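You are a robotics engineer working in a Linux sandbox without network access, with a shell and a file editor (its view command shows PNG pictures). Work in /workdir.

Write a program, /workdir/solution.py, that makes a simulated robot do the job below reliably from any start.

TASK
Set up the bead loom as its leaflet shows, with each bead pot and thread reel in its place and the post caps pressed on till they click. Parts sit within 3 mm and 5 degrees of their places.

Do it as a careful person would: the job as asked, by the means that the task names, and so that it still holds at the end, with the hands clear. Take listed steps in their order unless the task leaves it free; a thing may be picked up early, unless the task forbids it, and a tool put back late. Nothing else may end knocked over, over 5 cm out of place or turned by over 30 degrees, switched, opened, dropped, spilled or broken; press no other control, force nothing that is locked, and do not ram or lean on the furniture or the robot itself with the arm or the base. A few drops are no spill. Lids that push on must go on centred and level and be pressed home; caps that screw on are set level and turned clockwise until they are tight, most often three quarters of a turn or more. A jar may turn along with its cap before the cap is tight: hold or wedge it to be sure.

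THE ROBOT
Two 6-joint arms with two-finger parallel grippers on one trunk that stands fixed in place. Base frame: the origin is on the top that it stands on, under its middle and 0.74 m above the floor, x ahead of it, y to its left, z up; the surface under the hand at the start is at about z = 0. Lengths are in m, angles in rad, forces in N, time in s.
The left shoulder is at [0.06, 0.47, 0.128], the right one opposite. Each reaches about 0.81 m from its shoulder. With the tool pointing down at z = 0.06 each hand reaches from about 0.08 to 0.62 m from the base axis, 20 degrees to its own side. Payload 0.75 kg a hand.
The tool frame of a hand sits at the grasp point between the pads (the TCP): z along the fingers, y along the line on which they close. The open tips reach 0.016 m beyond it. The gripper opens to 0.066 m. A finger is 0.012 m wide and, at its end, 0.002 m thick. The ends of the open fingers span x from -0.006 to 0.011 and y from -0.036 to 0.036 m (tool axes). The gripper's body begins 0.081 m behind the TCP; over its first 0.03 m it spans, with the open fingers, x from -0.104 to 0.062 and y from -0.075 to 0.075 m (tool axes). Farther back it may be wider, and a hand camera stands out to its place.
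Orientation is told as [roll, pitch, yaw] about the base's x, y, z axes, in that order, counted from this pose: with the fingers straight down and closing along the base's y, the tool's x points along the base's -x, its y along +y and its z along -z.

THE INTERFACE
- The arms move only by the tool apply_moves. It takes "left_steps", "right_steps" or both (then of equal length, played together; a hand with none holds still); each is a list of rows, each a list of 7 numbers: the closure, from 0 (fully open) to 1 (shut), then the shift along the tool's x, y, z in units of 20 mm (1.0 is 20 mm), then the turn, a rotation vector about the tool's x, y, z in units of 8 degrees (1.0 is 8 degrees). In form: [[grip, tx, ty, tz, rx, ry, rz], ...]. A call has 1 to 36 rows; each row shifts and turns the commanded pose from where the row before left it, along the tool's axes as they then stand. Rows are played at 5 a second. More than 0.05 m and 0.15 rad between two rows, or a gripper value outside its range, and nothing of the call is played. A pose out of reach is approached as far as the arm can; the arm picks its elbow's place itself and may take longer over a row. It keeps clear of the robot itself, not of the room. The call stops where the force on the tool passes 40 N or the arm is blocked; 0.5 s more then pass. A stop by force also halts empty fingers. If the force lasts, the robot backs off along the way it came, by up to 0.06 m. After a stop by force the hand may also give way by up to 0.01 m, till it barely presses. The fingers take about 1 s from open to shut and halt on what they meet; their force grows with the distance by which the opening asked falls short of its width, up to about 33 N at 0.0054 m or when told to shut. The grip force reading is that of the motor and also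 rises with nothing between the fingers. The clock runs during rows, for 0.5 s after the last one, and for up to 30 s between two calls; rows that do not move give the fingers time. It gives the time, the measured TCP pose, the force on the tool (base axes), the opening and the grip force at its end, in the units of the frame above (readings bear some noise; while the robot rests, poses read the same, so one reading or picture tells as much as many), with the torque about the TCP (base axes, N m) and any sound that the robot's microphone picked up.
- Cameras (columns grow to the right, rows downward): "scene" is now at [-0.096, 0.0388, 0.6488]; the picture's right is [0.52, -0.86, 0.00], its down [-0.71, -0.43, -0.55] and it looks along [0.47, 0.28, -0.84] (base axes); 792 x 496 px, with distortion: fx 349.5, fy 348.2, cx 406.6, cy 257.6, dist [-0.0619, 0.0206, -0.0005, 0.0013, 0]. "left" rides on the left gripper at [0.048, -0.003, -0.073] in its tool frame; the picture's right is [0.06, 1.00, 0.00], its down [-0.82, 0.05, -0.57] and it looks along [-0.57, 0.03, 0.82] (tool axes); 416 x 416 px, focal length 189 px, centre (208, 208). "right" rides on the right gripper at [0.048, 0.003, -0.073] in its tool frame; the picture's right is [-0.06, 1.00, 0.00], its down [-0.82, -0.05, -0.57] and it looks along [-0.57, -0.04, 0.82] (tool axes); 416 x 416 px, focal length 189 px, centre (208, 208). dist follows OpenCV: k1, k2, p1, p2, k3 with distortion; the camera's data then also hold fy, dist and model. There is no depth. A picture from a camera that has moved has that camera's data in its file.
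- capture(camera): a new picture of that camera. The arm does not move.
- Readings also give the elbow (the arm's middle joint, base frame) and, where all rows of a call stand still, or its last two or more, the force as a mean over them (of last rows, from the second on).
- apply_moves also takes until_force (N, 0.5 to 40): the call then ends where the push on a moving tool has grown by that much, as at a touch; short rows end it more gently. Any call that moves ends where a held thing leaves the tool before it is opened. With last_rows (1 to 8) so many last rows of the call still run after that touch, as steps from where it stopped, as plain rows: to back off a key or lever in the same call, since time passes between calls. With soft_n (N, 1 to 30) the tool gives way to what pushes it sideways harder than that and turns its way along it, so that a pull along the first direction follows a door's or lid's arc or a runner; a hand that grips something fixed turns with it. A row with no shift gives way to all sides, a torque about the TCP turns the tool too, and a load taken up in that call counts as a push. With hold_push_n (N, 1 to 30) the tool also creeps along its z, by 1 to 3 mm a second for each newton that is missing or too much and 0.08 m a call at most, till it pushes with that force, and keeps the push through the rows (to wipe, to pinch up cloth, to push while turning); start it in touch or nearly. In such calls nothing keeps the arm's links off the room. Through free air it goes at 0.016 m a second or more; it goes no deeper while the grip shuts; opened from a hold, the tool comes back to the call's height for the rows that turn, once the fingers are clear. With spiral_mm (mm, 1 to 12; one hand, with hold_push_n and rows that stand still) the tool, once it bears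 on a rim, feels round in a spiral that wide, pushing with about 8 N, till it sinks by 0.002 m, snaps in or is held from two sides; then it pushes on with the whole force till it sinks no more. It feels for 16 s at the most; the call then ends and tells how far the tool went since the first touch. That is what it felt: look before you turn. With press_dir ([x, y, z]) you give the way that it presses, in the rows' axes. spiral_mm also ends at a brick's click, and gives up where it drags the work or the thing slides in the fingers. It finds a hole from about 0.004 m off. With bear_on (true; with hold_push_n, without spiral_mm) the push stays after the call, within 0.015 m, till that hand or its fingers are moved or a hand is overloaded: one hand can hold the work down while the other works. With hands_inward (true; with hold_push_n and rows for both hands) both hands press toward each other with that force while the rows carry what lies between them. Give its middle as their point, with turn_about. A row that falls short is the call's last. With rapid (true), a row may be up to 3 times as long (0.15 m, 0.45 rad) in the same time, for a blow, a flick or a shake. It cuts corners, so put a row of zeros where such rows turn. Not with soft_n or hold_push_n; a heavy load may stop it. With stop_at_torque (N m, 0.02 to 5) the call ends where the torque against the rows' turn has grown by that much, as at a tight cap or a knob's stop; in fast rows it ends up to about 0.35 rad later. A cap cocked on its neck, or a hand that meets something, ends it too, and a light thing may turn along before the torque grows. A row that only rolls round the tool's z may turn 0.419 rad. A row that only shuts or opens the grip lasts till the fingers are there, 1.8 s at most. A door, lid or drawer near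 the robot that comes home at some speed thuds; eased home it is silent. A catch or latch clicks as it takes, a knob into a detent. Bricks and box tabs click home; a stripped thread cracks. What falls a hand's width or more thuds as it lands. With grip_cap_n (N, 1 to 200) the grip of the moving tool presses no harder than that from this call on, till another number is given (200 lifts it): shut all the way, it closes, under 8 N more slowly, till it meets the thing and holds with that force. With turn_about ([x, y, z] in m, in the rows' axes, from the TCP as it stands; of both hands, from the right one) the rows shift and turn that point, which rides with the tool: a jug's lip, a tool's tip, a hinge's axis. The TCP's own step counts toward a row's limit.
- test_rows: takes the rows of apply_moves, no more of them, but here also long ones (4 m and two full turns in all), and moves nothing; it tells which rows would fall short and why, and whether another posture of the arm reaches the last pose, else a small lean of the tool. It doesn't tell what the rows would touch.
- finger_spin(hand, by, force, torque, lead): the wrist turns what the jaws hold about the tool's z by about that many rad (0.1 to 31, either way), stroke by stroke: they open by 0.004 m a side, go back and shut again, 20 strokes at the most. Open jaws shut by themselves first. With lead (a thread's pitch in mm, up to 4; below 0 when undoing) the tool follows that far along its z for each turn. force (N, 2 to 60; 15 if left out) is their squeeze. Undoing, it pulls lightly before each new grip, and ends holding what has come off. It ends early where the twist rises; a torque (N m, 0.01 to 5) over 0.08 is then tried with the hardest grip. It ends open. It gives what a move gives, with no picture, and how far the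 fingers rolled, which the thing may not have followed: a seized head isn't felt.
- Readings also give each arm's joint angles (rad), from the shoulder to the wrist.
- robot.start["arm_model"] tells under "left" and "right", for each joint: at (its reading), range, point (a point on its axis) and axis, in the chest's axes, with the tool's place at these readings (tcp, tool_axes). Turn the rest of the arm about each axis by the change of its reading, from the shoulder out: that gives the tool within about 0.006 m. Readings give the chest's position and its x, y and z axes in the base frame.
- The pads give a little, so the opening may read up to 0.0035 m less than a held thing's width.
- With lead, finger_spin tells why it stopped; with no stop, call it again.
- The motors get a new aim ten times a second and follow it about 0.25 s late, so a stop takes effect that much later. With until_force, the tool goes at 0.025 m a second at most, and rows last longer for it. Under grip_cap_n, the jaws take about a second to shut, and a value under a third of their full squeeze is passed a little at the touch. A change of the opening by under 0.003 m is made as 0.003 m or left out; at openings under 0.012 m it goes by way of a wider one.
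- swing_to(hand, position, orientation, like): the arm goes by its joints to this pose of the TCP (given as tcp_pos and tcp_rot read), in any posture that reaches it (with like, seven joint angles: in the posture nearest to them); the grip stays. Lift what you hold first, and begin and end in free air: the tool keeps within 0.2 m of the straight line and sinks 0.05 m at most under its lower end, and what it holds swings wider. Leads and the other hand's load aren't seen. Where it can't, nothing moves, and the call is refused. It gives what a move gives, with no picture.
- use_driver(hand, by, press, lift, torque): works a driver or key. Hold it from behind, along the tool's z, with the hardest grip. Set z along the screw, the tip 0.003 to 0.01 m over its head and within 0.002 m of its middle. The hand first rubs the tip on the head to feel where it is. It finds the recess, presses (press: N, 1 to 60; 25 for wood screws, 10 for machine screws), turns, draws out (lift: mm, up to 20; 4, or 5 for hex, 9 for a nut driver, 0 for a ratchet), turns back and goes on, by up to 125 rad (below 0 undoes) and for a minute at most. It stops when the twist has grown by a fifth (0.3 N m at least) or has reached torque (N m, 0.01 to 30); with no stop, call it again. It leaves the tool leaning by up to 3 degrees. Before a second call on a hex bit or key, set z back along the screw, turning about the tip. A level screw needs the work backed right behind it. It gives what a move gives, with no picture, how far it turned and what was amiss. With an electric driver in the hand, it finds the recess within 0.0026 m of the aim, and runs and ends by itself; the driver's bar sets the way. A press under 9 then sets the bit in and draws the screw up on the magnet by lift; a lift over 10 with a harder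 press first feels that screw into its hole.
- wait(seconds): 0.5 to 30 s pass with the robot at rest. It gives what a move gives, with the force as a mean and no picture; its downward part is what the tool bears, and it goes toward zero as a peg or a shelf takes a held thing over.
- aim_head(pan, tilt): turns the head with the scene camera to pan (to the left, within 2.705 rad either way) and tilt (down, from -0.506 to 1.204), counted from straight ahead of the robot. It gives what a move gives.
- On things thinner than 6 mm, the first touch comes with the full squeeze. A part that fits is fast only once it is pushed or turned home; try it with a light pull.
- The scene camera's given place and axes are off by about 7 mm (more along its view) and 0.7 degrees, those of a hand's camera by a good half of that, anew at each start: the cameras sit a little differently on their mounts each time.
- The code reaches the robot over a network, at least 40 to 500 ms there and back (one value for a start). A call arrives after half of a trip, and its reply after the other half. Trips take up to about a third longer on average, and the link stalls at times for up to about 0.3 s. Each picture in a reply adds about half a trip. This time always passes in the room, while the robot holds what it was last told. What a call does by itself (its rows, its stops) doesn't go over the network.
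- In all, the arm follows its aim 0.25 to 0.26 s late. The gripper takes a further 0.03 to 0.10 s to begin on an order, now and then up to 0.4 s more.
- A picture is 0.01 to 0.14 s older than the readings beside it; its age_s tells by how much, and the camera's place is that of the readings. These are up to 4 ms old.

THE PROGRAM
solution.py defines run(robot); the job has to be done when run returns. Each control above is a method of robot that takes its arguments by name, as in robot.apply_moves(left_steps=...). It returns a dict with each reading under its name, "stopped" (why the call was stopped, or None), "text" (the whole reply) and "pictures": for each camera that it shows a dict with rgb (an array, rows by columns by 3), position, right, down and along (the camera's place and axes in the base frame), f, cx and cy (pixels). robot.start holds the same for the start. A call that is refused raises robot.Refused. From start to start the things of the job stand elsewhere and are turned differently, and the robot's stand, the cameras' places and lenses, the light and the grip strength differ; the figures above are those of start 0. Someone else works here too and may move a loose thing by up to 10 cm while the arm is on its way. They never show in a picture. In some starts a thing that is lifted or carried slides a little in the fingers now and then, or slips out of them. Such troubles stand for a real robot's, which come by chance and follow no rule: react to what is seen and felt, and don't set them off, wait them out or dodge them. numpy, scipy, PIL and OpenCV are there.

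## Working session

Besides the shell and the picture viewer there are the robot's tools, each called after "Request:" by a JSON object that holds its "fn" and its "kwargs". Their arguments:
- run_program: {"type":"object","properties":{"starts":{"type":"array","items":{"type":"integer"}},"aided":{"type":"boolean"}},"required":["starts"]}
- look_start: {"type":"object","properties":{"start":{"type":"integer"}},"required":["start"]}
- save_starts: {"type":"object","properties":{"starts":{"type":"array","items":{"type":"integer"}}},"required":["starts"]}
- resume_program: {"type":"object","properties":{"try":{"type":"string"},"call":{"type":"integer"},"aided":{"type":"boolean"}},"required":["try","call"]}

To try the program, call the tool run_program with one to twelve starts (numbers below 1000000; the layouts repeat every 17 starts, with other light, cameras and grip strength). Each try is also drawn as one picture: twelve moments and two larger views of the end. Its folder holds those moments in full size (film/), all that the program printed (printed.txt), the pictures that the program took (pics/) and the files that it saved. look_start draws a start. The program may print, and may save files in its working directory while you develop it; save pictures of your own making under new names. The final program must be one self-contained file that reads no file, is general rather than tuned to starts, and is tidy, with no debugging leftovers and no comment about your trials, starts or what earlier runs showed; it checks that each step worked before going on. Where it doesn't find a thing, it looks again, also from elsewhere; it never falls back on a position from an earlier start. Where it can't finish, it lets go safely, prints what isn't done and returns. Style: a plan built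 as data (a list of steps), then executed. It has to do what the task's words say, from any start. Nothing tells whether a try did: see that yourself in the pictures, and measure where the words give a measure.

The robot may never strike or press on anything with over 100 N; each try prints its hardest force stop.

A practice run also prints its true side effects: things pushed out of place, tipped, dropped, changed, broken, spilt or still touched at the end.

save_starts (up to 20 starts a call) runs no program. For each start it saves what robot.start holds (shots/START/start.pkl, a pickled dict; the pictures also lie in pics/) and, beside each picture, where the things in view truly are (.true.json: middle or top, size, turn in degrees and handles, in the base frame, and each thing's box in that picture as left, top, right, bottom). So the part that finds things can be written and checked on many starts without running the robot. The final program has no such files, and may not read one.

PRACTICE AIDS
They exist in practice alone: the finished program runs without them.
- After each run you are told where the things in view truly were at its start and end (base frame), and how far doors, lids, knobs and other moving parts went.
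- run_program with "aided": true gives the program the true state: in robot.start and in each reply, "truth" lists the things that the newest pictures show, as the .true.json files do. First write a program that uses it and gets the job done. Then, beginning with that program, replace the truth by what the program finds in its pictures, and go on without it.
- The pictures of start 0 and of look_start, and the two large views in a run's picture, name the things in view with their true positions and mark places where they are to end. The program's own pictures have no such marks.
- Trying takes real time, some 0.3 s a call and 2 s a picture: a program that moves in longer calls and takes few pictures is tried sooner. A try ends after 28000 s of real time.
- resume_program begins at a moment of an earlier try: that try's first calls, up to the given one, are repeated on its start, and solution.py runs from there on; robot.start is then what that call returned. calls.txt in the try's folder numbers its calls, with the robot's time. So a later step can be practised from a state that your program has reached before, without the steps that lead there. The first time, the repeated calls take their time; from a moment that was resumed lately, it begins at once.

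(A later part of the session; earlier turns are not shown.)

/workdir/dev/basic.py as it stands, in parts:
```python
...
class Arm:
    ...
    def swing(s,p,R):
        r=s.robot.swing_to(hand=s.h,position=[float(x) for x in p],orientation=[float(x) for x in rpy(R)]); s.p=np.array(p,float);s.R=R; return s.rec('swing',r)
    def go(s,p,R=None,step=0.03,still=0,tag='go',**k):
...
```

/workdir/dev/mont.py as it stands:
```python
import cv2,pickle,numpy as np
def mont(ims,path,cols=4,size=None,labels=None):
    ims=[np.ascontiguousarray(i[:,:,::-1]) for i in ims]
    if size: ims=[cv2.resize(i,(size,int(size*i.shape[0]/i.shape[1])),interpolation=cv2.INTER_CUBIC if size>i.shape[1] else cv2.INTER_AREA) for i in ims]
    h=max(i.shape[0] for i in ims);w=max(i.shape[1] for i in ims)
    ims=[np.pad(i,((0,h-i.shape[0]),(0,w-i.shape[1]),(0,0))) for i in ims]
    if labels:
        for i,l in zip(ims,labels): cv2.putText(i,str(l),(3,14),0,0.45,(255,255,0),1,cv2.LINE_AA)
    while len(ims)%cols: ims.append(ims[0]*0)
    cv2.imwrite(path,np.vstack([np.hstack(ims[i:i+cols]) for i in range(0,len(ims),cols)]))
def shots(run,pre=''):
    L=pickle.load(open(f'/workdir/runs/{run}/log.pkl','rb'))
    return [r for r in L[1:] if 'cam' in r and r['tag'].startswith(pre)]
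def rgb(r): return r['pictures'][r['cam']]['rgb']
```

View /workdir/tmp/a.png

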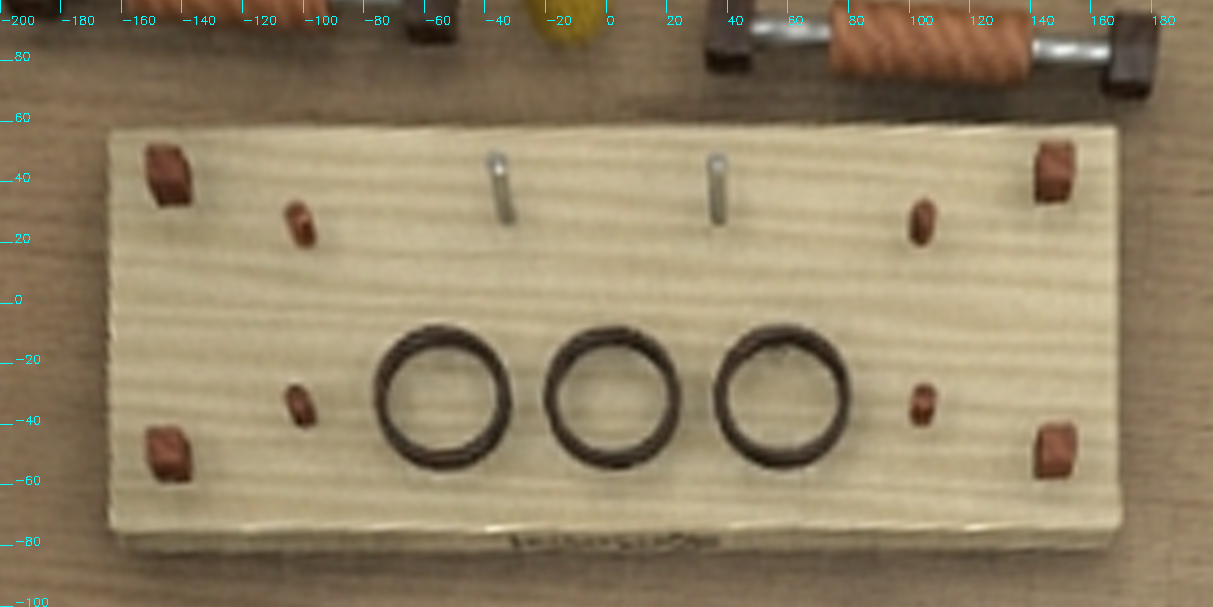

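```bash
mkdir -p /workdir/src; cd /workdir; cat > src/a_geometry.py <<'EOF'
import itertools
from dataclasses import dataclass, field

import cv2
import numpy as np
from scipy.spatial.transform import Rotation

cv2.setNumThreads(1)

MM = 0.001
UP = np.array([0.0, 0.0, 1.0])


# ---------------------------------------------------------------- poses

def turn(vector):
    """Rotation matrix of a rotation vector."""
    return cv2.Rodrigues(np.asarray(vector, float))[0]


def turn_vector(matrix):
    return Rotation.from_matrix(matrix).as_rotvec()


def frame(rotation=None, position=(0, 0, 0)):
    pose = np.eye(4)
    if rotation is not None:
        pose[:3, :3] = rotation
    pose[:3, 3] = position
    return pose


def upright(x, y, z=0.0, yaw=0.0):
    return frame(turn([0, 0, yaw]), (x, y, z))


def inverse(pose):
    return frame(pose[:3, :3].T, -pose[:3, :3].T @ pose[:3, 3])


def carry(pose, points):
    return np.asarray(points) @ pose[:3, :3].T + pose[:3, 3]


def shifted(pose, shift):
    return frame(pose[:3, :3], pose[:3, 3] + shift)


def nudged(pose, step):
    """The pose shifted by step[:3] and turned about its origin by step[3:], both in the outer axes."""
    return frame(turn(step[3:]) @ pose[:3, :3], pose[:3, 3] + step[:3])


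def difference(pose, other):
    """The step that nudges `other` into `pose`."""
    return np.r_[pose[:3, 3] - other[:3, 3], turn_vector(pose[:3, :3] @ other[:3, :3].T)]


def yaw_of(pose):
    return np.arctan2(pose[1, 0], pose[0, 0])


def lean_of(pose):
    return np.arccos(np.clip(pose[2, 2], -1, 1))


def wrapped(angle, period=2 * np.pi):
    return (angle + period / 2) % period - period / 2


def length(vector):
    return float(np.linalg.norm(vector))


# ---------------------------------------------------------------- solids

class Prism:
    """A convex outline drawn out along z (sizes in mm), with convex hollows cut out of it."""

    def __init__(self, outline, bottom, top, paint=None, place=None, hollows=(), top_outline=None):
        outline = np.asarray(outline, float)
        above = outline if top_outline is None else np.asarray(top_outline, float)
        n = len(outline)
        corners = np.vstack([np.c_[outline, np.full(n, bottom)], np.c_[above, np.full(n, top)]]) * MM
        if place is not None:
            corners = carry(place, corners)
        this, after = np.arange(n), (np.arange(n) + 1) % n
        axis = np.cross(corners[1] - corners[0], corners[2] - corners[1])
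        normals = np.vstack([np.cross(corners[after] - corners[this], corners[this + n] - corners[this]), -axis, axis])
        self.normals = normals / np.linalg.norm(normals, axis=1)[:, None]
        self.offsets = (self.normals * corners[np.r_[this, 0, n]]).sum(1)
        self.ends = np.vstack([np.c_[this, after], np.c_[this + n, after + n], np.c_[after, after + n]])
        self.faces = np.vstack([np.c_[this, np.full(n, n)], np.c_[this, np.full(n, n + 1)], np.c_[this, after]])
        self.smooth = np.r_[np.zeros(2 * n, bool), np.full(n, n > 8)]
        self.corners, self.paint, self.hollows = corners, paint, hollows
        self.middle = corners.mean(0)
        self.radius = np.linalg.norm(corners - self.middle, axis=1).max()

    def _span(self, origin, rays):
        slope = rays @ self.normals.T
        slope[np.abs(slope) < 1e-12] = 1e-12
        reach = (self.offsets - self.normals @ origin) / slope
        entry, leave = np.where(slope < 0, reach, -np.inf), np.where(slope > 0, reach, np.inf)
        return entry.max(1), leave.min(1), entry.argmax(1), leave.argmin(1)

    def cast(self, origin, rays):
        """How far each unit ray goes before it meets the prism, and the normal there."""
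        near, far, face, _ = self._span(origin, rays)
        normal = self.normals[face]
        for hollow in self.hollows:
            start, end, _, wall = hollow._span(origin, rays)
            inside = (start <= near + 1e-6) & (near < end)
            near = np.where(inside, end + 2e-6, near)
            normal[inside] = -hollow.normals[wall[inside]]
        return np.where((near < far) & (near > 0), near, np.inf), normal

    def edges(self, eye):
        """End points of the edges that may show from `eye`."""
        found = []
        for prism in (self, *self.hollows):
            facing = (prism.normals @ eye > prism.offsets)[prism.faces]
            shows = facing.any(1) if prism is self else np.ones(len(facing), bool)
            shows &= ~prism.smooth | (facing[:, 0] != facing[:, 1])
            found.append(prism.corners[prism.ends[shows]])
        return np.vstack(found)

    def depth_outside(self, points):
        """A lower bound of each point's distance from the prism; below zero inside it."""
        return (points @ self.normals.T - self.offsets).max(1)


def oblong(width, depth, x=0.0, y=0.0):
    return np.array([[-1, -1], [1, -1], [1, 1], [-1, 1]]) * [width / 2, depth / 2] + [x, y]


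def disc(diameter, x=0.0, y=0.0, sides=28):
    angle = np.arange(sides) * 2 * np.pi / sides
    return np.c_[np.cos(angle), np.sin(angle)] * diameter / 2 + [x, y]
EOF
cat > src/c_vision.py <<'EOF'


# ---------------------------------------------------------------- pictures

TO_TONES = np.array([[0.3, 0.5, 0.2], [1, -1, 0], [0, 1, -1]], np.float32)   # brightness, redness, yellowness
TONE_SPREAD = np.array([0.30, 0.07, 0.11])
DARK_FLOOR = 12.0
PAINT_NAMES = list(PAINTS)
PAINT_TONES = np.log(np.array([PAINTS[name] for name in PAINT_NAMES]) + DARK_FLOOR) @ TO_TONES.T


class View:
    """A picture with its camera's pose (x right, y down, z along) and the steps in tone at each pixel."""

    def __init__(self, picture, pose=None):
        self.rgb = np.asarray(picture["rgb"])
        self.size = np.array(self.rgb.shape[1::-1])
        self.focal = np.array([picture["f"], picture.get("fy", picture["f"])])
        self.centre = np.array([picture["cx"], picture["cy"]]) - 0.5
        self.dist = np.asarray(picture["dist"], float) if picture.get("dist") is not None else None
        axes = Rotation.from_matrix(np.c_[picture["right"], picture["down"], picture["along"]]).as_matrix()
        self.told_pose = frame(axes, picture["position"])
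        self.pose = self.told_pose if pose is None else pose
        self.hidden = np.zeros(self.rgb.shape[:2], np.uint8)
        self._steps = {}

    def steps(self, blur):
        """Gradients along x and y, scaled so that an edge gives its full step in log tone."""
        if blur not in self._steps:
            image = self.rgb.astype(np.float32)
            sharp = cv2.GaussianBlur(image, (0, 0), blur)
            scale = 2.5 * np.hypot(blur, 0.9) / (cv2.GaussianBlur(image, (0, 0), 2.0 + blur) + DARK_FLOOR)
            self._steps[blur] = [cv2.transform(cv2.Scharr(sharp, cv2.CV_32F, *way, scale=1 / 32) * scale.astype(np.float32),
                                               TO_TONES) for way in ((1, 0), (0, 1))]
        return self._steps[blur]

    def pixels(self, local):
        """Pixels of points that are given in the camera's axes."""
        flat = local[..., :2] / np.maximum(local[..., 2:], 1e-3)
        if self.dist is not None:
            k1, k2, p1, p2, _ = self.dist
            x, y = flat[..., 0], flat[..., 1]
            r2 = np.minimum(x * x + y * y, 4.0)
            gain = 1 + k1 * r2 + k2 * r2 * r2
            flat = np.stack([x * gain + 2 * p1 * x * y + p2 * (r2 + 2 * x * x),
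                             y * gain + p1 * (r2 + 2 * y * y) + 2 * p2 * x * y], -1)
        return flat * self.focal + self.centre

    def project(self, points):
        return self.pixels(carry(inverse(self.pose), points))

    def rays(self, pixels):
        pixels = np.asarray(pixels, float).reshape(-1, 2)
        local = np.c_[(pixels - self.centre) / self.focal, np.ones(len(pixels))]
        if self.dist is not None:
            for _ in range(6):
                local[:, :2] += (pixels - self.pixels(local)) / self.focal
        return local @ self.pose[:3, :3].T / np.linalg.norm(local, axis=1)[:, None]

    def on_level(self, pixels, z):
        rays, eye = self.rays(pixels), self.pose[:3, 3]
        return eye + rays * ((z - eye[2]) / np.minimum(rays[:, 2], -1e-3))[:, None]

    def shows(self, pixels, border=3):
        inside = ((pixels > border) & (pixels < self.size - 1 - border)).all(-1)
        column, row = np.moveaxis(np.clip(np.rint(pixels), 0, self.size - 1).astype(int), -1, 0)
        return inside & (self.hidden[row, column] == 0)


@dataclass(eq=False)
class Body:
    solids: list
    pose: np.ndarray


def cast_rays(view, rays, bodies):
    """For each ray: how far it goes, and the normal, the paint and the number of the body that it meets."""
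    eye = view.pose[:3, 3]
    down = rays[:, 2] < -1e-3
    reach = np.where(down, -eye[2] / np.where(down, rays[:, 2], -1), 9.0) + 0.004
    normal = np.tile(UP, (len(rays), 1))
    paint, owner = np.full(len(rays), PAINT_NAMES.index("table")), np.full(len(rays), -1)
    for number, body in enumerate(bodies):
        origin, local = carry(inverse(body.pose), eye), rays @ body.pose[:3, :3]
        for solid in body.solids:
            towards = solid.middle - origin
            near = np.flatnonzero(towards @ towards - (local @ towards) ** 2 < solid.radius ** 2)
            if len(near):
                distance, face = solid.cast(origin, local[near])
                first = distance < reach[near]
                near = near[first]
                reach[near], normal[near] = distance[first], face[first] @ body.pose[:3, :3].T
                paint[near], owner[near] = PAINT_NAMES.index(solid.paint), number
    return reach, normal, paint, owner


class Outline:
    """Points on the edges of some bodies that a view should show, with the step in tone to expect at each."""

    def __init__(self, view, bodies, others=(), spacing=3.0):
        points, normals, owners = [], [], []
        for number, body in enumerate(bodies):
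            to_camera = inverse(view.pose) @ body.pose
            eye = inverse(to_camera)[:3, 3]
            ends = np.vstack([solid.edges(eye) for solid in body.solids])
            local = carry(to_camera, ends)
            depth = np.maximum(local[:, :, 2].mean(1), 0.04)
            span = np.minimum(np.linalg.norm(np.diff(view.pixels(local), axis=1)[:, 0], axis=1),
                              2 * view.focal[0] * np.linalg.norm(ends[:, 1] - ends[:, 0], axis=1) / depth)
            count = np.diff(np.floor(np.r_[0, np.cumsum(span)] / spacing)).astype(int)
            edge = np.repeat(np.arange(len(ends)), count)
            share = (np.arange(len(edge)) - np.repeat(np.cumsum(count) - count, count) + 0.5) / count[edge]
            along = ends[edge, 1] - ends[edge, 0]
            spots = ends[edge, 0] + share[:, None] * along
            local = carry(to_camera, spots)
            pixels = view.pixels(local)
            way = view.pixels(carry(to_camera, spots + 1e-3 * along)) - pixels
            keep = (local[:, 2] > 0.02) & view.shows(pixels)
            points.append(spots[keep])
            normals.append(way[keep, ::-1] * [1, -1] / np.linalg.norm(way[keep], axis=1)[:, None])
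            owners.append(np.full(keep.sum(), number))
        self.view, self.bodies = view, bodies
        self.points, self.normals, self.owners = np.vstack(points), np.vstack(normals), np.concatenate(owners)
        self._keep_visible([*bodies, *others])

    def _keep_visible(self, scene):
        view, n = self.view, len(self.points)
        pixels = self.pixels(view.pose, [body.pose for body in self.bodies])
        world = self.in_frame(np.eye(4), [body.pose for body in self.bodies])
        distance = np.linalg.norm(world - view.pose[:3, 3], axis=1)
        offsets = np.array([-0.12, 0.12, -1.6, 1.6])[:, None, None]
        reach, normal, paint, owner = cast_rays(view, view.rays(pixels + offsets * self.normals), scene)
        reach, normal, paint, owner = reach.reshape(4, n), normal.reshape(4, n, 3), paint.reshape(4, n), owner.reshape(4, n)
        slack = 0.0012 + 0.006 * distance
        here = (np.abs(reach[:2] - distance) < slack) & (owner[:2] == self.owners)
        covered = (reach[:2] < distance - slack).any(0)
        step = PAINT_TONES[paint[1]] - PAINT_TONES[paint[0]]
        contrast = np.linalg.norm(step / TONE_SPREAD, axis=1)
        self.plain = contrast < 0.8
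        folded = ((normal[0] * normal[1]).sum(1) < 0.7) | ~here.all(0)
        clear = (paint[2:] == paint[:2]).all(0)
        self.strength = np.where(self.plain, 0.35, np.clip(contrast / 3, 0.35, 1)) * np.where(clear, 1, 0.4)
        self.detector = np.where(self.plain[:, None], [1 / 0.3, 0, 0],
                                 step / TONE_SPREAD ** 2 / np.maximum(contrast, 0.1)[:, None] ** 2)
        self.paints = paint[:2].T
        self.select(here.any(0) & ~covered & (~self.plain | (folded & clear)))

    def select(self, keep):
        for name in ("points", "normals", "owners", "plain", "strength", "detector", "paints"):
            setattr(self, name, getattr(self, name)[keep])

    def in_frame(self, outer, poses):
        local = np.empty_like(self.points)
        back = inverse(outer)
        for number, pose in enumerate(poses):
            mine = self.owners == number
            local[mine] = carry(back @ pose, self.points[mine])
        return local

    def pixels(self, camera, poses):
        return self.view.pixels(self.in_frame(camera, poses))

    def response(self, pixels, blur):
        """How much the picture at pixels[i, j] looks like edge point i; about 1 for a full match."""
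        grid = pixels.astype(np.float32)
        along_x, along_y = (cv2.remap(steps, grid, None, cv2.INTER_LINEAR) for steps in self.view.steps(blur))
        value = (np.einsum("ijk,ik->ij", along_x, (self.detector * self.normals[:, :1]).astype(np.float32))
                 + np.einsum("ijk,ik->ij", along_y, (self.detector * self.normals[:, 1:]).astype(np.float32)))
        return np.where(self.plain[:, None], np.abs(value), value)

    def match(self, pixels, reach):
        """Each point's offset along its normal to the likeliest edge nearby, and how good that edge is."""
        offsets = np.arange(-np.ceil(2 * reach) - 1, np.ceil(2 * reach) + 1.5) / 2
        profile = self.response(pixels[:, None] + offsets[:, None] * self.normals[:, None], 0.6)
        left, middle, right = profile[:, :-2], profile[:, 1:-1], profile[:, 2:]
        peak = (middle >= left) & (middle > right) & (middle > 0.15)
        merit = np.where(peak, np.minimum(middle, 1.0) * np.exp(-0.5 * (offsets[1:-1] / (0.8 * reach)) ** 2), 0)
        best = (np.arange(len(pixels)), merit.argmax(1))
        bend = np.minimum(left[best] - 2 * middle[best] + right[best], -1e-6)
        offset = offsets[1:-1][best[1]] + 0.25 * (left[best] - right[best]) / bend
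        quality = np.where(peak[best], np.clip(middle[best] / 0.5, 0, 1), 0)
        return np.where(quality > 0, offset, 0), quality


@dataclass
class Fit:
    values: np.ndarray      # the fitted unknowns
    spread: np.ndarray      # their covariance
    support: np.ndarray     # for each body, the share of its outline that the picture bears out
    seen: np.ndarray        # for each body, how much outline is in view


def place_all(view, bodies, model, values):
    view.pose, poses = model(values)
    for body, pose in zip(bodies, poses):
        body.pose = pose


def search(view, bodies, others, model, trials, blur, spacing=4.0):
    """Scores rows of trial values, all near the first one, by how well the bodies' outlines meet edges."""
    place_all(view, bodies, model, trials[0])
    outline = Outline(view, bodies, others, spacing)
    if len(outline.points) < 6:
        return np.zeros(len(trials))
    start = outline.in_frame(*model(trials[0]))
    moves = trials - trials[0]
    local = np.repeat(start[:, None].astype(np.float32), len(trials), 1)
    for k in np.flatnonzero(np.abs(moves).max(0) > 0):
        step = np.eye(trials.shape[1])[k] * 1e-4
        slope = (outline.in_frame(*model(trials[0] + step)) - start) / 1e-4
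        local += slope[:, None].astype(np.float32) * moves[None, :, k, None].astype(np.float32)
    value = np.clip(outline.response(view.pixels(local), blur), -0.2, 0.7) / 0.7
    return outline.strength @ value / outline.strength.sum()


def refine(view, bodies, others, model, values, prior, reaches=(5, 3, 2, 1.5), mean=None, spacing=2.5):
    """Fits the unknowns of `model` (values -> camera pose, body poses) to the edges; `prior` is their covariance."""
    values = np.array(values, float)
    mean = np.zeros(len(values)) if mean is None else mean
    firmness = np.linalg.inv(np.diag(np.square(prior)) if np.ndim(prior) == 1 else prior)
    system = firmness
    for reach in reaches:
        place_all(view, bodies, model, values)
        outline = Outline(view, bodies, others, spacing)
        if len(outline.points) < 4:
            return Fit(values, np.linalg.inv(firmness), np.zeros(len(bodies)), np.zeros(len(bodies)))
        pixels = outline.pixels(*model(values))
        offset, quality = outline.match(pixels, reach)
        slope = np.stack([((outline.pixels(*model(values + step)) - pixels) * outline.normals).sum(1) / 1e-5
                          for step in np.eye(len(values)) * 1e-5], 1)
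        change = np.zeros(len(values))
        for scale in (reach, reach / 2, reach / 3, reach / 3):
            weight = outline.strength * quality / (1 + ((offset - slope @ change) / scale) ** 2) ** 2
            system = firmness + slope.T * weight @ slope
            change = np.linalg.solve(system, slope.T * weight @ offset - firmness @ (values - mean))
        values += change
    place_all(view, bodies, model, values)
    borne = outline.strength * quality * (np.abs(offset - slope @ change) < 1.0)
    seen = np.bincount(outline.owners, outline.strength, len(bodies))
    return Fit(values, np.linalg.inv(system), np.bincount(outline.owners, borne, len(bodies)) / np.maximum(seen, 1e-6),
               seen * spacing)


def lattice(start, **axes):
    """Trial values: `start`, then a grid about it; axes are given as v<index>=(half width, step)."""
    start = np.asarray(start, float)
    ticks = [np.arange(-round(half / step), round(half / step) + 1) * step for half, step in axes.values()]
    grid = np.zeros((int(np.prod([len(t) for t in ticks])), len(start)))
    grid[:, [int(name[1:]) for name in axes]] = np.stack(np.meshgrid(*ticks), -1).reshape(len(grid), -1)
    return np.vstack([start, start + grid])
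EOF
cat > src/b_shapes.py <<'EOF'


# ---------------------------------------------------------------- the kit

PAINTS = {
    "table": (160, 128, 98), "pine": (208, 186, 142), "cherry": (118, 62, 42), "walnut": (66, 50, 45),
    "steel": (135, 132, 128), "barrel": (160, 92, 58), "lid": (205, 205, 205), "red": (165, 48, 52),
    "white": (185, 185, 185), "blue": (50, 75, 165), "yellow": (175, 135, 28), "black": (34, 34, 36),
    "finger": (30, 30, 30),
}
ALONG_Y = frame(turn([-np.pi / 2, 0, 0]))
BOTH = (-1, 1)


def loom_solids(d):
    top = d["top"]
    solids = [Prism(oblong(d["length"], d["width"]), 0, top, "pine")]
    for a, b in itertools.product(BOTH, BOTH):
        solids.append(Prism(oblong(d["stud"], d["stud"], a * d["stud_x"], b * d["stud_y"]), top, top + d["stud_h"], "cherry"))
        solids.append(Prism(disc(d["peg"], a * d["peg_x"], b * d["peg_y"], 14), top, top + d["peg_h"], "cherry"))
    for a in BOTH:
        solids.append(Prism(disc(d["pin"], a * d["pin_x"], d["pin_y"], 12), top, top + d["pin_h"], "steel"))
    for a in (-1, 0, 1):
        at = (a * d["ring_x"], d["ring_y"])
        solids.append(Prism(disc(d["ring_o"], *at), top, top + d["ring_h"], "walnut",
                            hollows=[Prism(disc(d["ring_i"], *at), top, top + d["ring_h"])]))
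    return solids


LOOM_D = dict(top=16, length=335, width=135, stud=12, stud_x=145, stud_y=46, stud_h=12, peg=8, peg_x=102, peg_y=30, peg_h=12,
              pin=6, pin_x=35, pin_y=36, pin_h=31, ring_x=56, ring_y=-25, ring_o=45, ring_i=38.5, ring_h=5)
EOF
cat > dev/load.py <<'EOF'
import glob, sys, pickle, time
sys.path.insert(0,'/workdir/dev')
from mont import *
for _f in sorted(glob.glob('/workdir/src/[a-z]_*.py')):
    exec(compile(open(_f).read(),_f,'exec'))
np.set_printoptions(precision=2,suppress=True,linewidth=200)
def draw(view,bodies,others=(),zoom=2,crop=None,match=2):
    im=cv2.resize(view.rgb,None,fx=zoom,fy=zoom,interpolation=cv2.INTER_CUBIC)
    o=Outline(view,bodies,others,3.0/zoom*1.5)
    if len(o.points):
        px=o.pixels(view.pose,[b.pose for b in bodies]); off,q=o.match(px,match)
        for p,f,k in zip(px,off,q):
            cv2.circle(im,tuple(np.rint(((p+0.5)*zoom-0.5)*4).astype(int).tolist()),3,(0,255,0) if k>0.3 and abs(f)<1 else (255,0,255),-1,cv2.LINE_AA,2)
    if crop is not None:
        x0,y0,x1,y1=[int(max(0,c*zoom)) for c in crop]; im=im[y0:y1,x0:x1]
    return im
def truth_pose(t): return upright(*t['centre'][:2],t['foot_top_z'][0],np.radians(t['yaw']))
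EOF
cat > dev/t1.py <<'EOF'
exec(open('/workdir/dev/load.py').read())
out=[];res=[]
for run in ('004_start2','004_start5','004_start11'):
  for r in shots(run,'shot'):
    t0=time.time()
    v=View(r['pictures'][r['cam']])
    v.hidden=cv2.dilate(cv2.morphologyEx(((v.rgb.max(2)<62)&(np.arange(416)[:,None]>150)).astype(np.uint8),cv2.MORPH_OPEN,np.ones((9,9),np.uint8)),np.ones((9,9),np.uint8))
    b=Body(loom_solids(LOOM_D),truth_pose([t for t in r['truth'] if t['name']=='loom base'][0])); P=b.pose
    model=lambda x:(v.told_pose@nudged(np.eye(4),x),[P])
    tr=lattice(np.zeros(6),v3=(0.12,0.012),v4=(0.12,0.012),v5=(0.1,0.033),v2=(0.012,0.012))
    s=search(v,[b],[],model,tr,2.0,6); x=tr[s.argmax()]; t1=time.time()
    f=refine(v,[b],[],model,x,[0.02]*3+[0.1]*3,(8,6,4,3,2,1.5))
    d=difference(v.pose,v.told_pose)
    print(run,'%.2f %.2f'%(t1-t0,time.time()-t1),'%.2f'%s.max(),f.support,d[:3]*1000,np.degrees(d[3:]))
    out.append(draw(v,[b])); res.append((run,r,v.pose,P,v.hidden,f.support[0]))
mont(out[1:7],'/workdir/tmp/a.png',3,560)
pickle.dump(res,open('/workdir/tmp/basefits.pkl','wb'))
EOF
OMP_NUM_THREADS=1 python3 dev/t1.py
```

```text
004_start2 0.39 0.04 0.65 [0.92] [ 4.02 -4.41 -0.1 ] [-0.32  0.99  3.88]
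004_start2 0.43 0.05 0.67 [0.7] [ 6.01 -3.48 -2.84] [-0.84  2.82  3.74]
004_start2 0.35 0.05 0.75 [0.79] [ 1.45 -4.43 -0.36] [-0.59  0.39  3.62]
004_start2 0.28 0.04 0.62 [0.65] [ 0.93 -4.39 -3.19] [-0.6   0.49  3.86]
004_start2 0.32 0.05 0.58 [0.83] [ 8.08 -0.9  -1.89] [0.46 0.44 4.27]
004_start2 0.23 0.04 0.66 [0.69] [4.45 0.55 0.11] [-0.28 -0.17  3.82]
004_start2 0.35 0.05 0.57 [0.88] [ 5.95 -0.47 -2.1 ] [0.26 0.   3.81]
004_start2 0.33 0.04 0.58 [0.77] [ 6.91 -4.33 -1.56] [0.54 0.13 4.52]
004_start2 0.26 0.05 0.63 [0.84] [ 4.72 -3.69 -0.74] [-0.18  0.14  3.94]
004_start2 0.35 0.05 0.54 [0.72] [ 7.83 -2.98 -1.88] [-0.27  0.45  4.11]
004_start2 0.24 0.04 0.59 [0.8] [ 1.15 -5.36 -1.9 ] [-0.14  0.13  4.08]
004_start2 0.30 0.04 0.71 [0.87] [-4.   -4.61 -2.12] [-0.38  0.19  4.07]
004_start2 0.23 0.04 0.62 [0.75] [ 2.49 -4.69 -1.48] [-0.33  1.07  3.89]
004_start2 0.24 0.04 0.65 [0.8] [ 5.76 -1.31 -0.27] [0.06 0.15 3.87]
004_start2 0.31 0.04 0.75 [0.84] [ 7.12 -1.43 -4.88] [-0.62  3.66  3.97]
004_start2 0.29 0.04 0.76 [0.87] [-2.   -4.28  0.76] [-0.2   0.76  3.91]
004_start2 0.40 0.05 0.66 [0.81] [-1.51 -4.95 -1.2 ] [-0.44  0.04  3.7 ]
004_start5 0.26 0.04 0.62 [0.94] [3.02 4.66 3.32] [0.67 1.87 3.51]
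004_start5 0.52 0.06 0.63 [0.71] [11.95  5.31  0.1 ] [0.4  5.28 3.82]
004_start5 0.35 0.05 0.69 [0.85] [1.74 5.14 2.74] [0.53 1.32 3.35]
004_start5 0.31 0.04 0.59 [0.61] [3.74 4.71 1.74] [0.34 1.82 4.  ]
004_start5 0.35 0.05 0.61 [0.84] [ 2.97 -0.47  1.69] [1.38 1.67 4.18]
004_start5 0.28 0.04 0.69 [0.71] [1.76 1.75 1.26] [1.12 1.35 3.36]
004_start5 0.29 0.05 0.54 [0.86] [1.68 0.94 1.47] [1.41 1.21 3.64]
004_start5 0.29 0.04 0.68 [0.77] [ 1.75 -1.1   2.44] [1.25 1.47 4.56]
004_start5 0.29 0.05 0.62 [0.83] [1.23 1.93 2.69] [1.01 1.41 3.8 ]
004_start5 0.32 0.04 0.57 [0.73] [2.56 1.05 1.72] [0.61 1.6  4.21]
004_start5 0.23 0.04 0.58 [0.86] [1.59 3.6  1.96] [0.87 1.1  4.08]
004_start5 0.29 0.04 0.68 [0.89] [0.94 4.8  0.78] [0.62 1.12 4.19]
004_start5 0.23 0.04 0.65 [0.74] [1.73 4.14 1.6 ] [0.38 1.97 3.81]
004_start5 0.37 0.04 0.65 [0.74] [1.37 2.33 2.41] [1.07 1.21 3.44]
004_start5 0.31 0.04 0.68 [0.84] [15.23  7.61 -3.12] [0.15 5.1  3.56]
004_start5 0.27 0.04 0.72 [0.87] [3.67 5.63 3.52] [0.83 1.79 3.63]
004_start5 0.41 0.05 0.68 [0.81] [1.98 4.16 2.86] [0.86 1.32 3.85]
004_start11 0.23 0.04 0.58 [0.9] [ 8.97  1.9  -1.79] [-1.23  2.28 -1.25]
004_start11 0.47 0.05 0.64 [0.72] [10.38  3.03 -6.17] [-2.44  2.84 -0.76]
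004_start11 0.33 0.04 0.56 [0.76] [ 6.15  3.52 -2.46] [-1.4   1.78 -1.42]
004_start11 0.30 0.05 0.54 [0.64] [ 5.74  1.19 -5.42] [-1.68  1.53 -0.54]
004_start11 0.33 0.05 0.65 [0.82] [ 1.    5.06 -1.88] [-1.08  1.33 -0.28]
004_start11 0.22 0.04 0.64 [0.74] [ 1.5   8.41 -1.62] [-1.46  1.48 -1.61]
004_start11 0.26 0.05 0.58 [0.83] [ 1.15  5.25 -2.43] [-1.    1.24 -0.76]
004_start11 0.31 0.04 0.70 [0.78] [ 1.81  2.84 -2.29] [-0.57  0.98  0.16]
004_start11 0.33 0.05 0.56 [0.85] [ 3.37  4.58 -1.69] [-0.99  1.46 -0.9 ]
004_start11 0.31 0.05 0.63 [0.74] [ 4.57  4.77 -2.7 ] [-1.07  1.5  -0.41]
004_start11 0.24 0.04 0.58 [0.79] [ 4.19  1.42 -3.77] [-1.12  1.52 -0.53]
004_start11 0.32 0.04 0.57 [0.84] [ 1.82 -1.27 -4.39] [-1.06  1.01 -0.45]
004_start11 0.24 0.03 0.64 [0.75] [ 6.83  1.73 -3.39] [-1.64  1.56 -0.64]
004_start11 0.20 0.03 0.64 [0.83] [ 1.18  6.61 -1.37] [-1.    1.48 -1.29]
004_start11 0.39 0.04 0.69 [0.8] [15.83 -0.21 -9.94] [-1.61  5.24 -1.28]
004_start11 0.27 0.04 0.59 [0.82] [ 5.86 -1.09 -2.37] [-0.95  2.06 -1.06]
004_start11 0.39 0.05 0.53 [0.76] [ 4.18  0.96 -3.82] [-1.2   1.26 -0.99]
```

View /workdir/tmp/a.png

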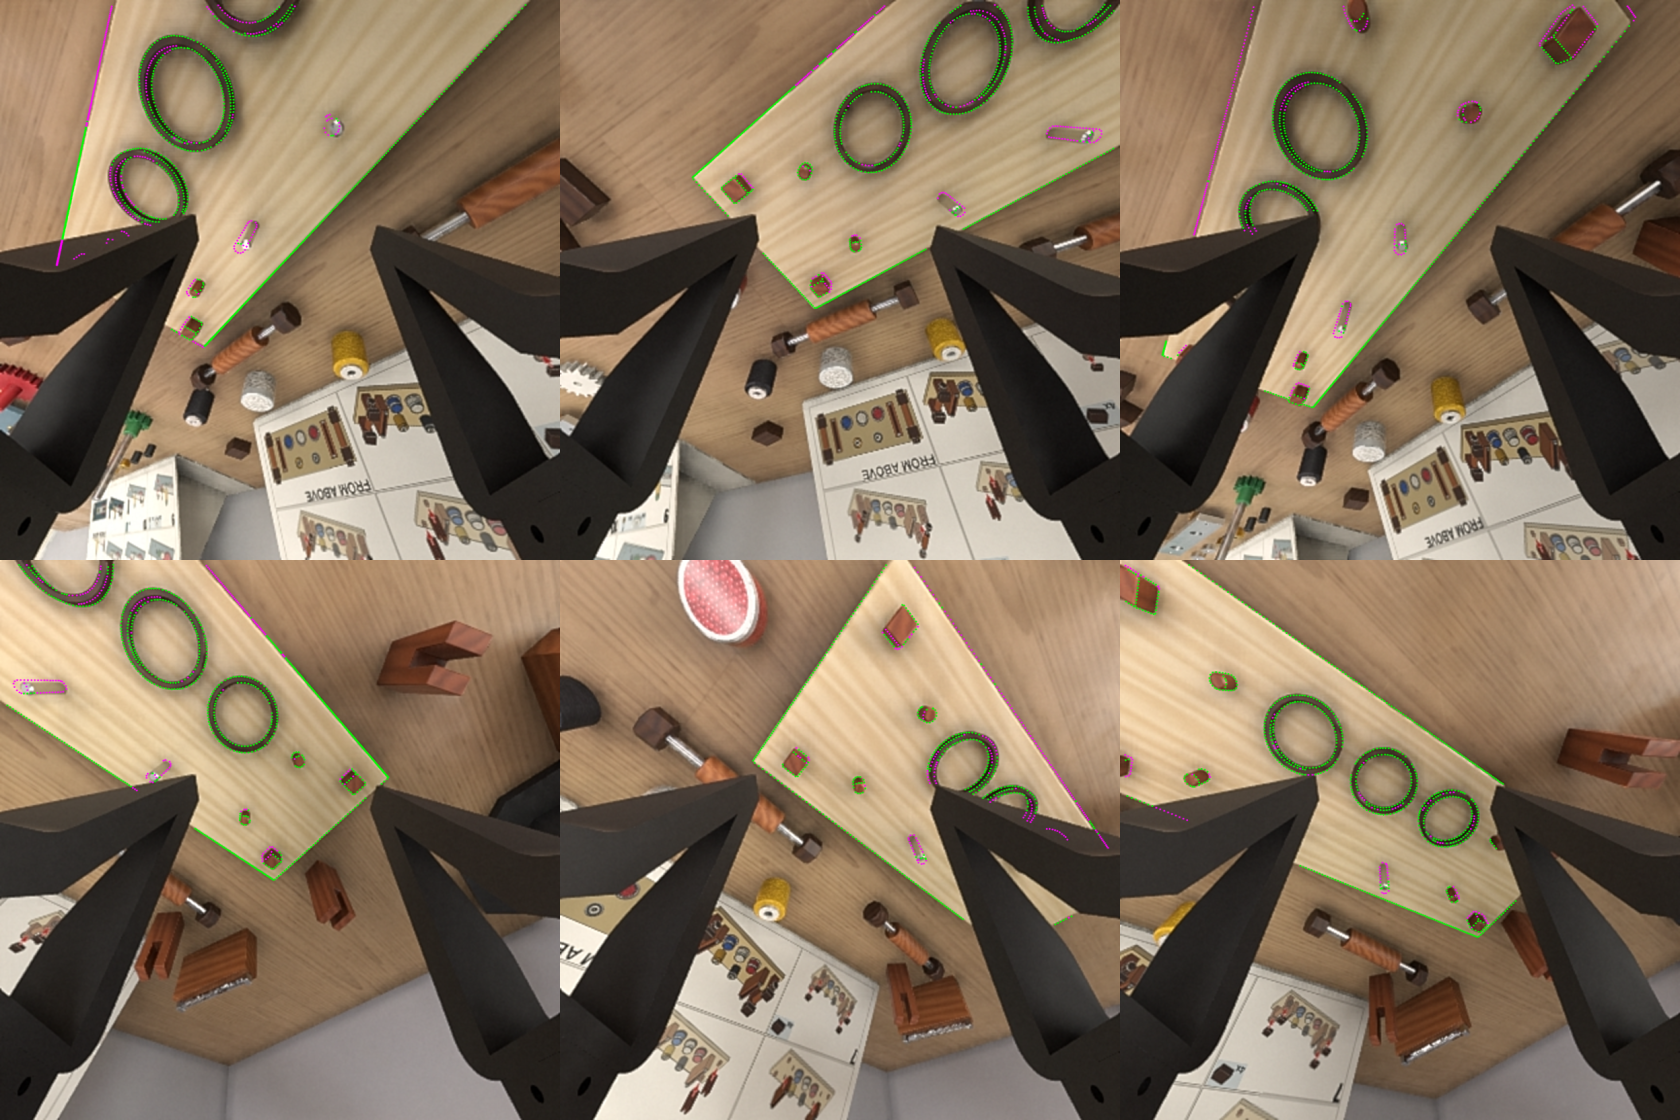

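```bash
cd /workdir; cat > dev/shapefit.py <<'EOF'
def all_ends(solids):
    return np.vstack([p.corners[p.ends] for s in solids for p in (s,*s.hollows)])
def shapefit(make,dims,free,items,reaches=(4,3,2,2,1.5,1.5),sig=3.0,verbose=True):
    """items: dicts view, bodies (first gets the shape), others, model, x, prior"""
    dims=dict(dims); d0=np.array([dims[k] for k in free],float)
    for reach in reaches:
        solids=make(dims); E=all_ends(solids)
        dE=[(all_ends(make({**dims,k:dims[k]+0.01}))-E)/0.01 for k in free]
        n=len(free); H=np.eye(n)/sig**2; g=-(np.array([dims[k] for k in free])-d0)/sig**2; sup=[]
        for it in items:
            v=it['view']
            mine=it.get('mine',[0])
            for m in mine: it['bodies'][m].solids=solids
            f=refine(v,it['bodies'],it.get('others',[]),it['model'],it['x'],it['prior'],(reach,)); it['x']=f.values; sup.append(f.support[0]); it['fit']=f
            o=Outline(v,it['bodies'],it.get('others',[]),2.5)
            if len(o.points)<5: continue
            x=it['x'];model=it['model']; px=o.pixels(*model(x)); off,q=o.match(px,reach)
            Jx=np.stack([((o.pixels(*model(x+s))-px)*o.normals).sum(1)/1e-5 for s in np.eye(len(x))*1e-5],1)
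            a=E[:,0];b=E[:,1]-E[:,0]; t=np.clip(((o.points[:,None]-a)*b).sum(2)/(b*b).sum(1),0,1)
            k=np.linalg.norm(a+t[...,None]*b-o.points[:,None],axis=2).argmin(1); t=t[np.arange(len(k)),k][:,None]
            P0=o.points.copy(); Jd=[]; ok=np.isin(o.owners,mine)
            for D in dE:
                o.points=P0+0.01*(D[k,0]*(1-t)+D[k,1]*t)*ok[:,None]; Jd.append(((o.pixels(*model(x))-px)*o.normals).sum(1)/0.01)
            Jd=np.array(Jd).T; w=o.strength*q/(1+(off/(reach/2))**2)**2
            F=np.diag(1/np.square(it['prior'])); A=F+Jx.T*w@Jx; B=Jx.T*w@Jd; gx=Jx.T*w@off-F@x
            H+=Jd.T*w@Jd-B.T@np.linalg.solve(A,B); g+=Jd.T*w@off-B.T@np.linalg.solve(A,gx)
        step=np.linalg.solve(H,g)
        for k,s in zip(free,step): dims[k]+=s
    sd=np.sqrt(np.diag(np.linalg.inv(H)))
    if verbose: print('support %.2f'%np.mean(sup),' '.join('%s=%.2f(%.2f)'%(k,dims[k],s) for k,s in zip(free,sd)))
    for it in items:
        for m in it.get('mine',[0]): it['bodies'][m].solids=make(dims)
    return dims
EOF
cat > dev/t2.py <<'EOF'
exec(open('/workdir/dev/load.py').read()); exec(open('/workdir/dev/shapefit.py').read())
res=pickle.load(open('/workdir/tmp/basefits.pkl','rb'))
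items=[]
for run,r,pose,P,hid,s in res:
    v=View(r['pictures'][r['cam']],pose); v.hidden=hid
    items.append(dict(view=v,bodies=[Body(None,P)],model=(lambda x,pose=pose,P=P:(pose@nudged(np.eye(4),x),[P])),x=np.zeros(6),prior=[0.02]*3+[0.1]*3))
d=dict(LOOM_D,pin_h=27,pin=5,top=20)
d=shapefit(loom_solids,d,[k for k in d if k not in('top','length')],items,(4,4,3,3,2,2,1.5,1.5))
d=shapefit(loom_solids,d,[k for k in d if k not in('length',)],items,(3,3,2,2,1.5,1.5,1.5))
mont([draw(items[i]['view'],items[i]['bodies'],zoom=3,crop=c) for i,c in((3,(130,0,416,230)),(7,(0,0,286,230)),(19,(100,0,386,230)),(43,(100,0,386,230)))],'/workdir/tmp/a.png',2)
pickle.dump([(a[0],a[1],it['view'].pose,a[3]) for a,it in zip(res,items)],open('/workdir/tmp/basefits2.pkl','wb'))
EOF
OMP_NUM_THREADS=1 python3 dev/t2.py
```

```text
support 0.91 width=134.54(0.05) stud=11.07(0.04) stud_x=145.59(0.04) stud_y=46.20(0.03) stud_h=12.32(0.10) peg=7.34(0.05) peg_x=102.42(0.04) peg_y=30.12(0.04) peg_h=11.62(0.14) pin=5.36(0.10) pin_x=35.22(0.06) pin_y=36.29(0.08) pin_h=26.73(0.16) ring_x=56.24(0.02) ring_y=-25.85(0.02) ring_o=44.90(0.03) ring_i=37.86(0.03) ring_h=5.89(0.06)
support 0.91 top=17.74(2.05) width=134.54(0.05) stud=11.07(0.04) stud_x=145.59(0.04) stud_y=46.20(0.03) stud_h=12.32(0.10) peg=7.34(0.06) peg_x=102.42(0.04) peg_y=30.12(0.04) peg_h=11.61(0.14) pin=5.37(0.10) pin_x=35.22(0.06) pin_y=36.30(0.08) pin_h=26.70(0.16) ring_x=56.24(0.02) ring_y=-25.85(0.02) ring_o=44.91(0.03) ring_i=37.86(0.03) ring_h=5.86(0.06)
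```

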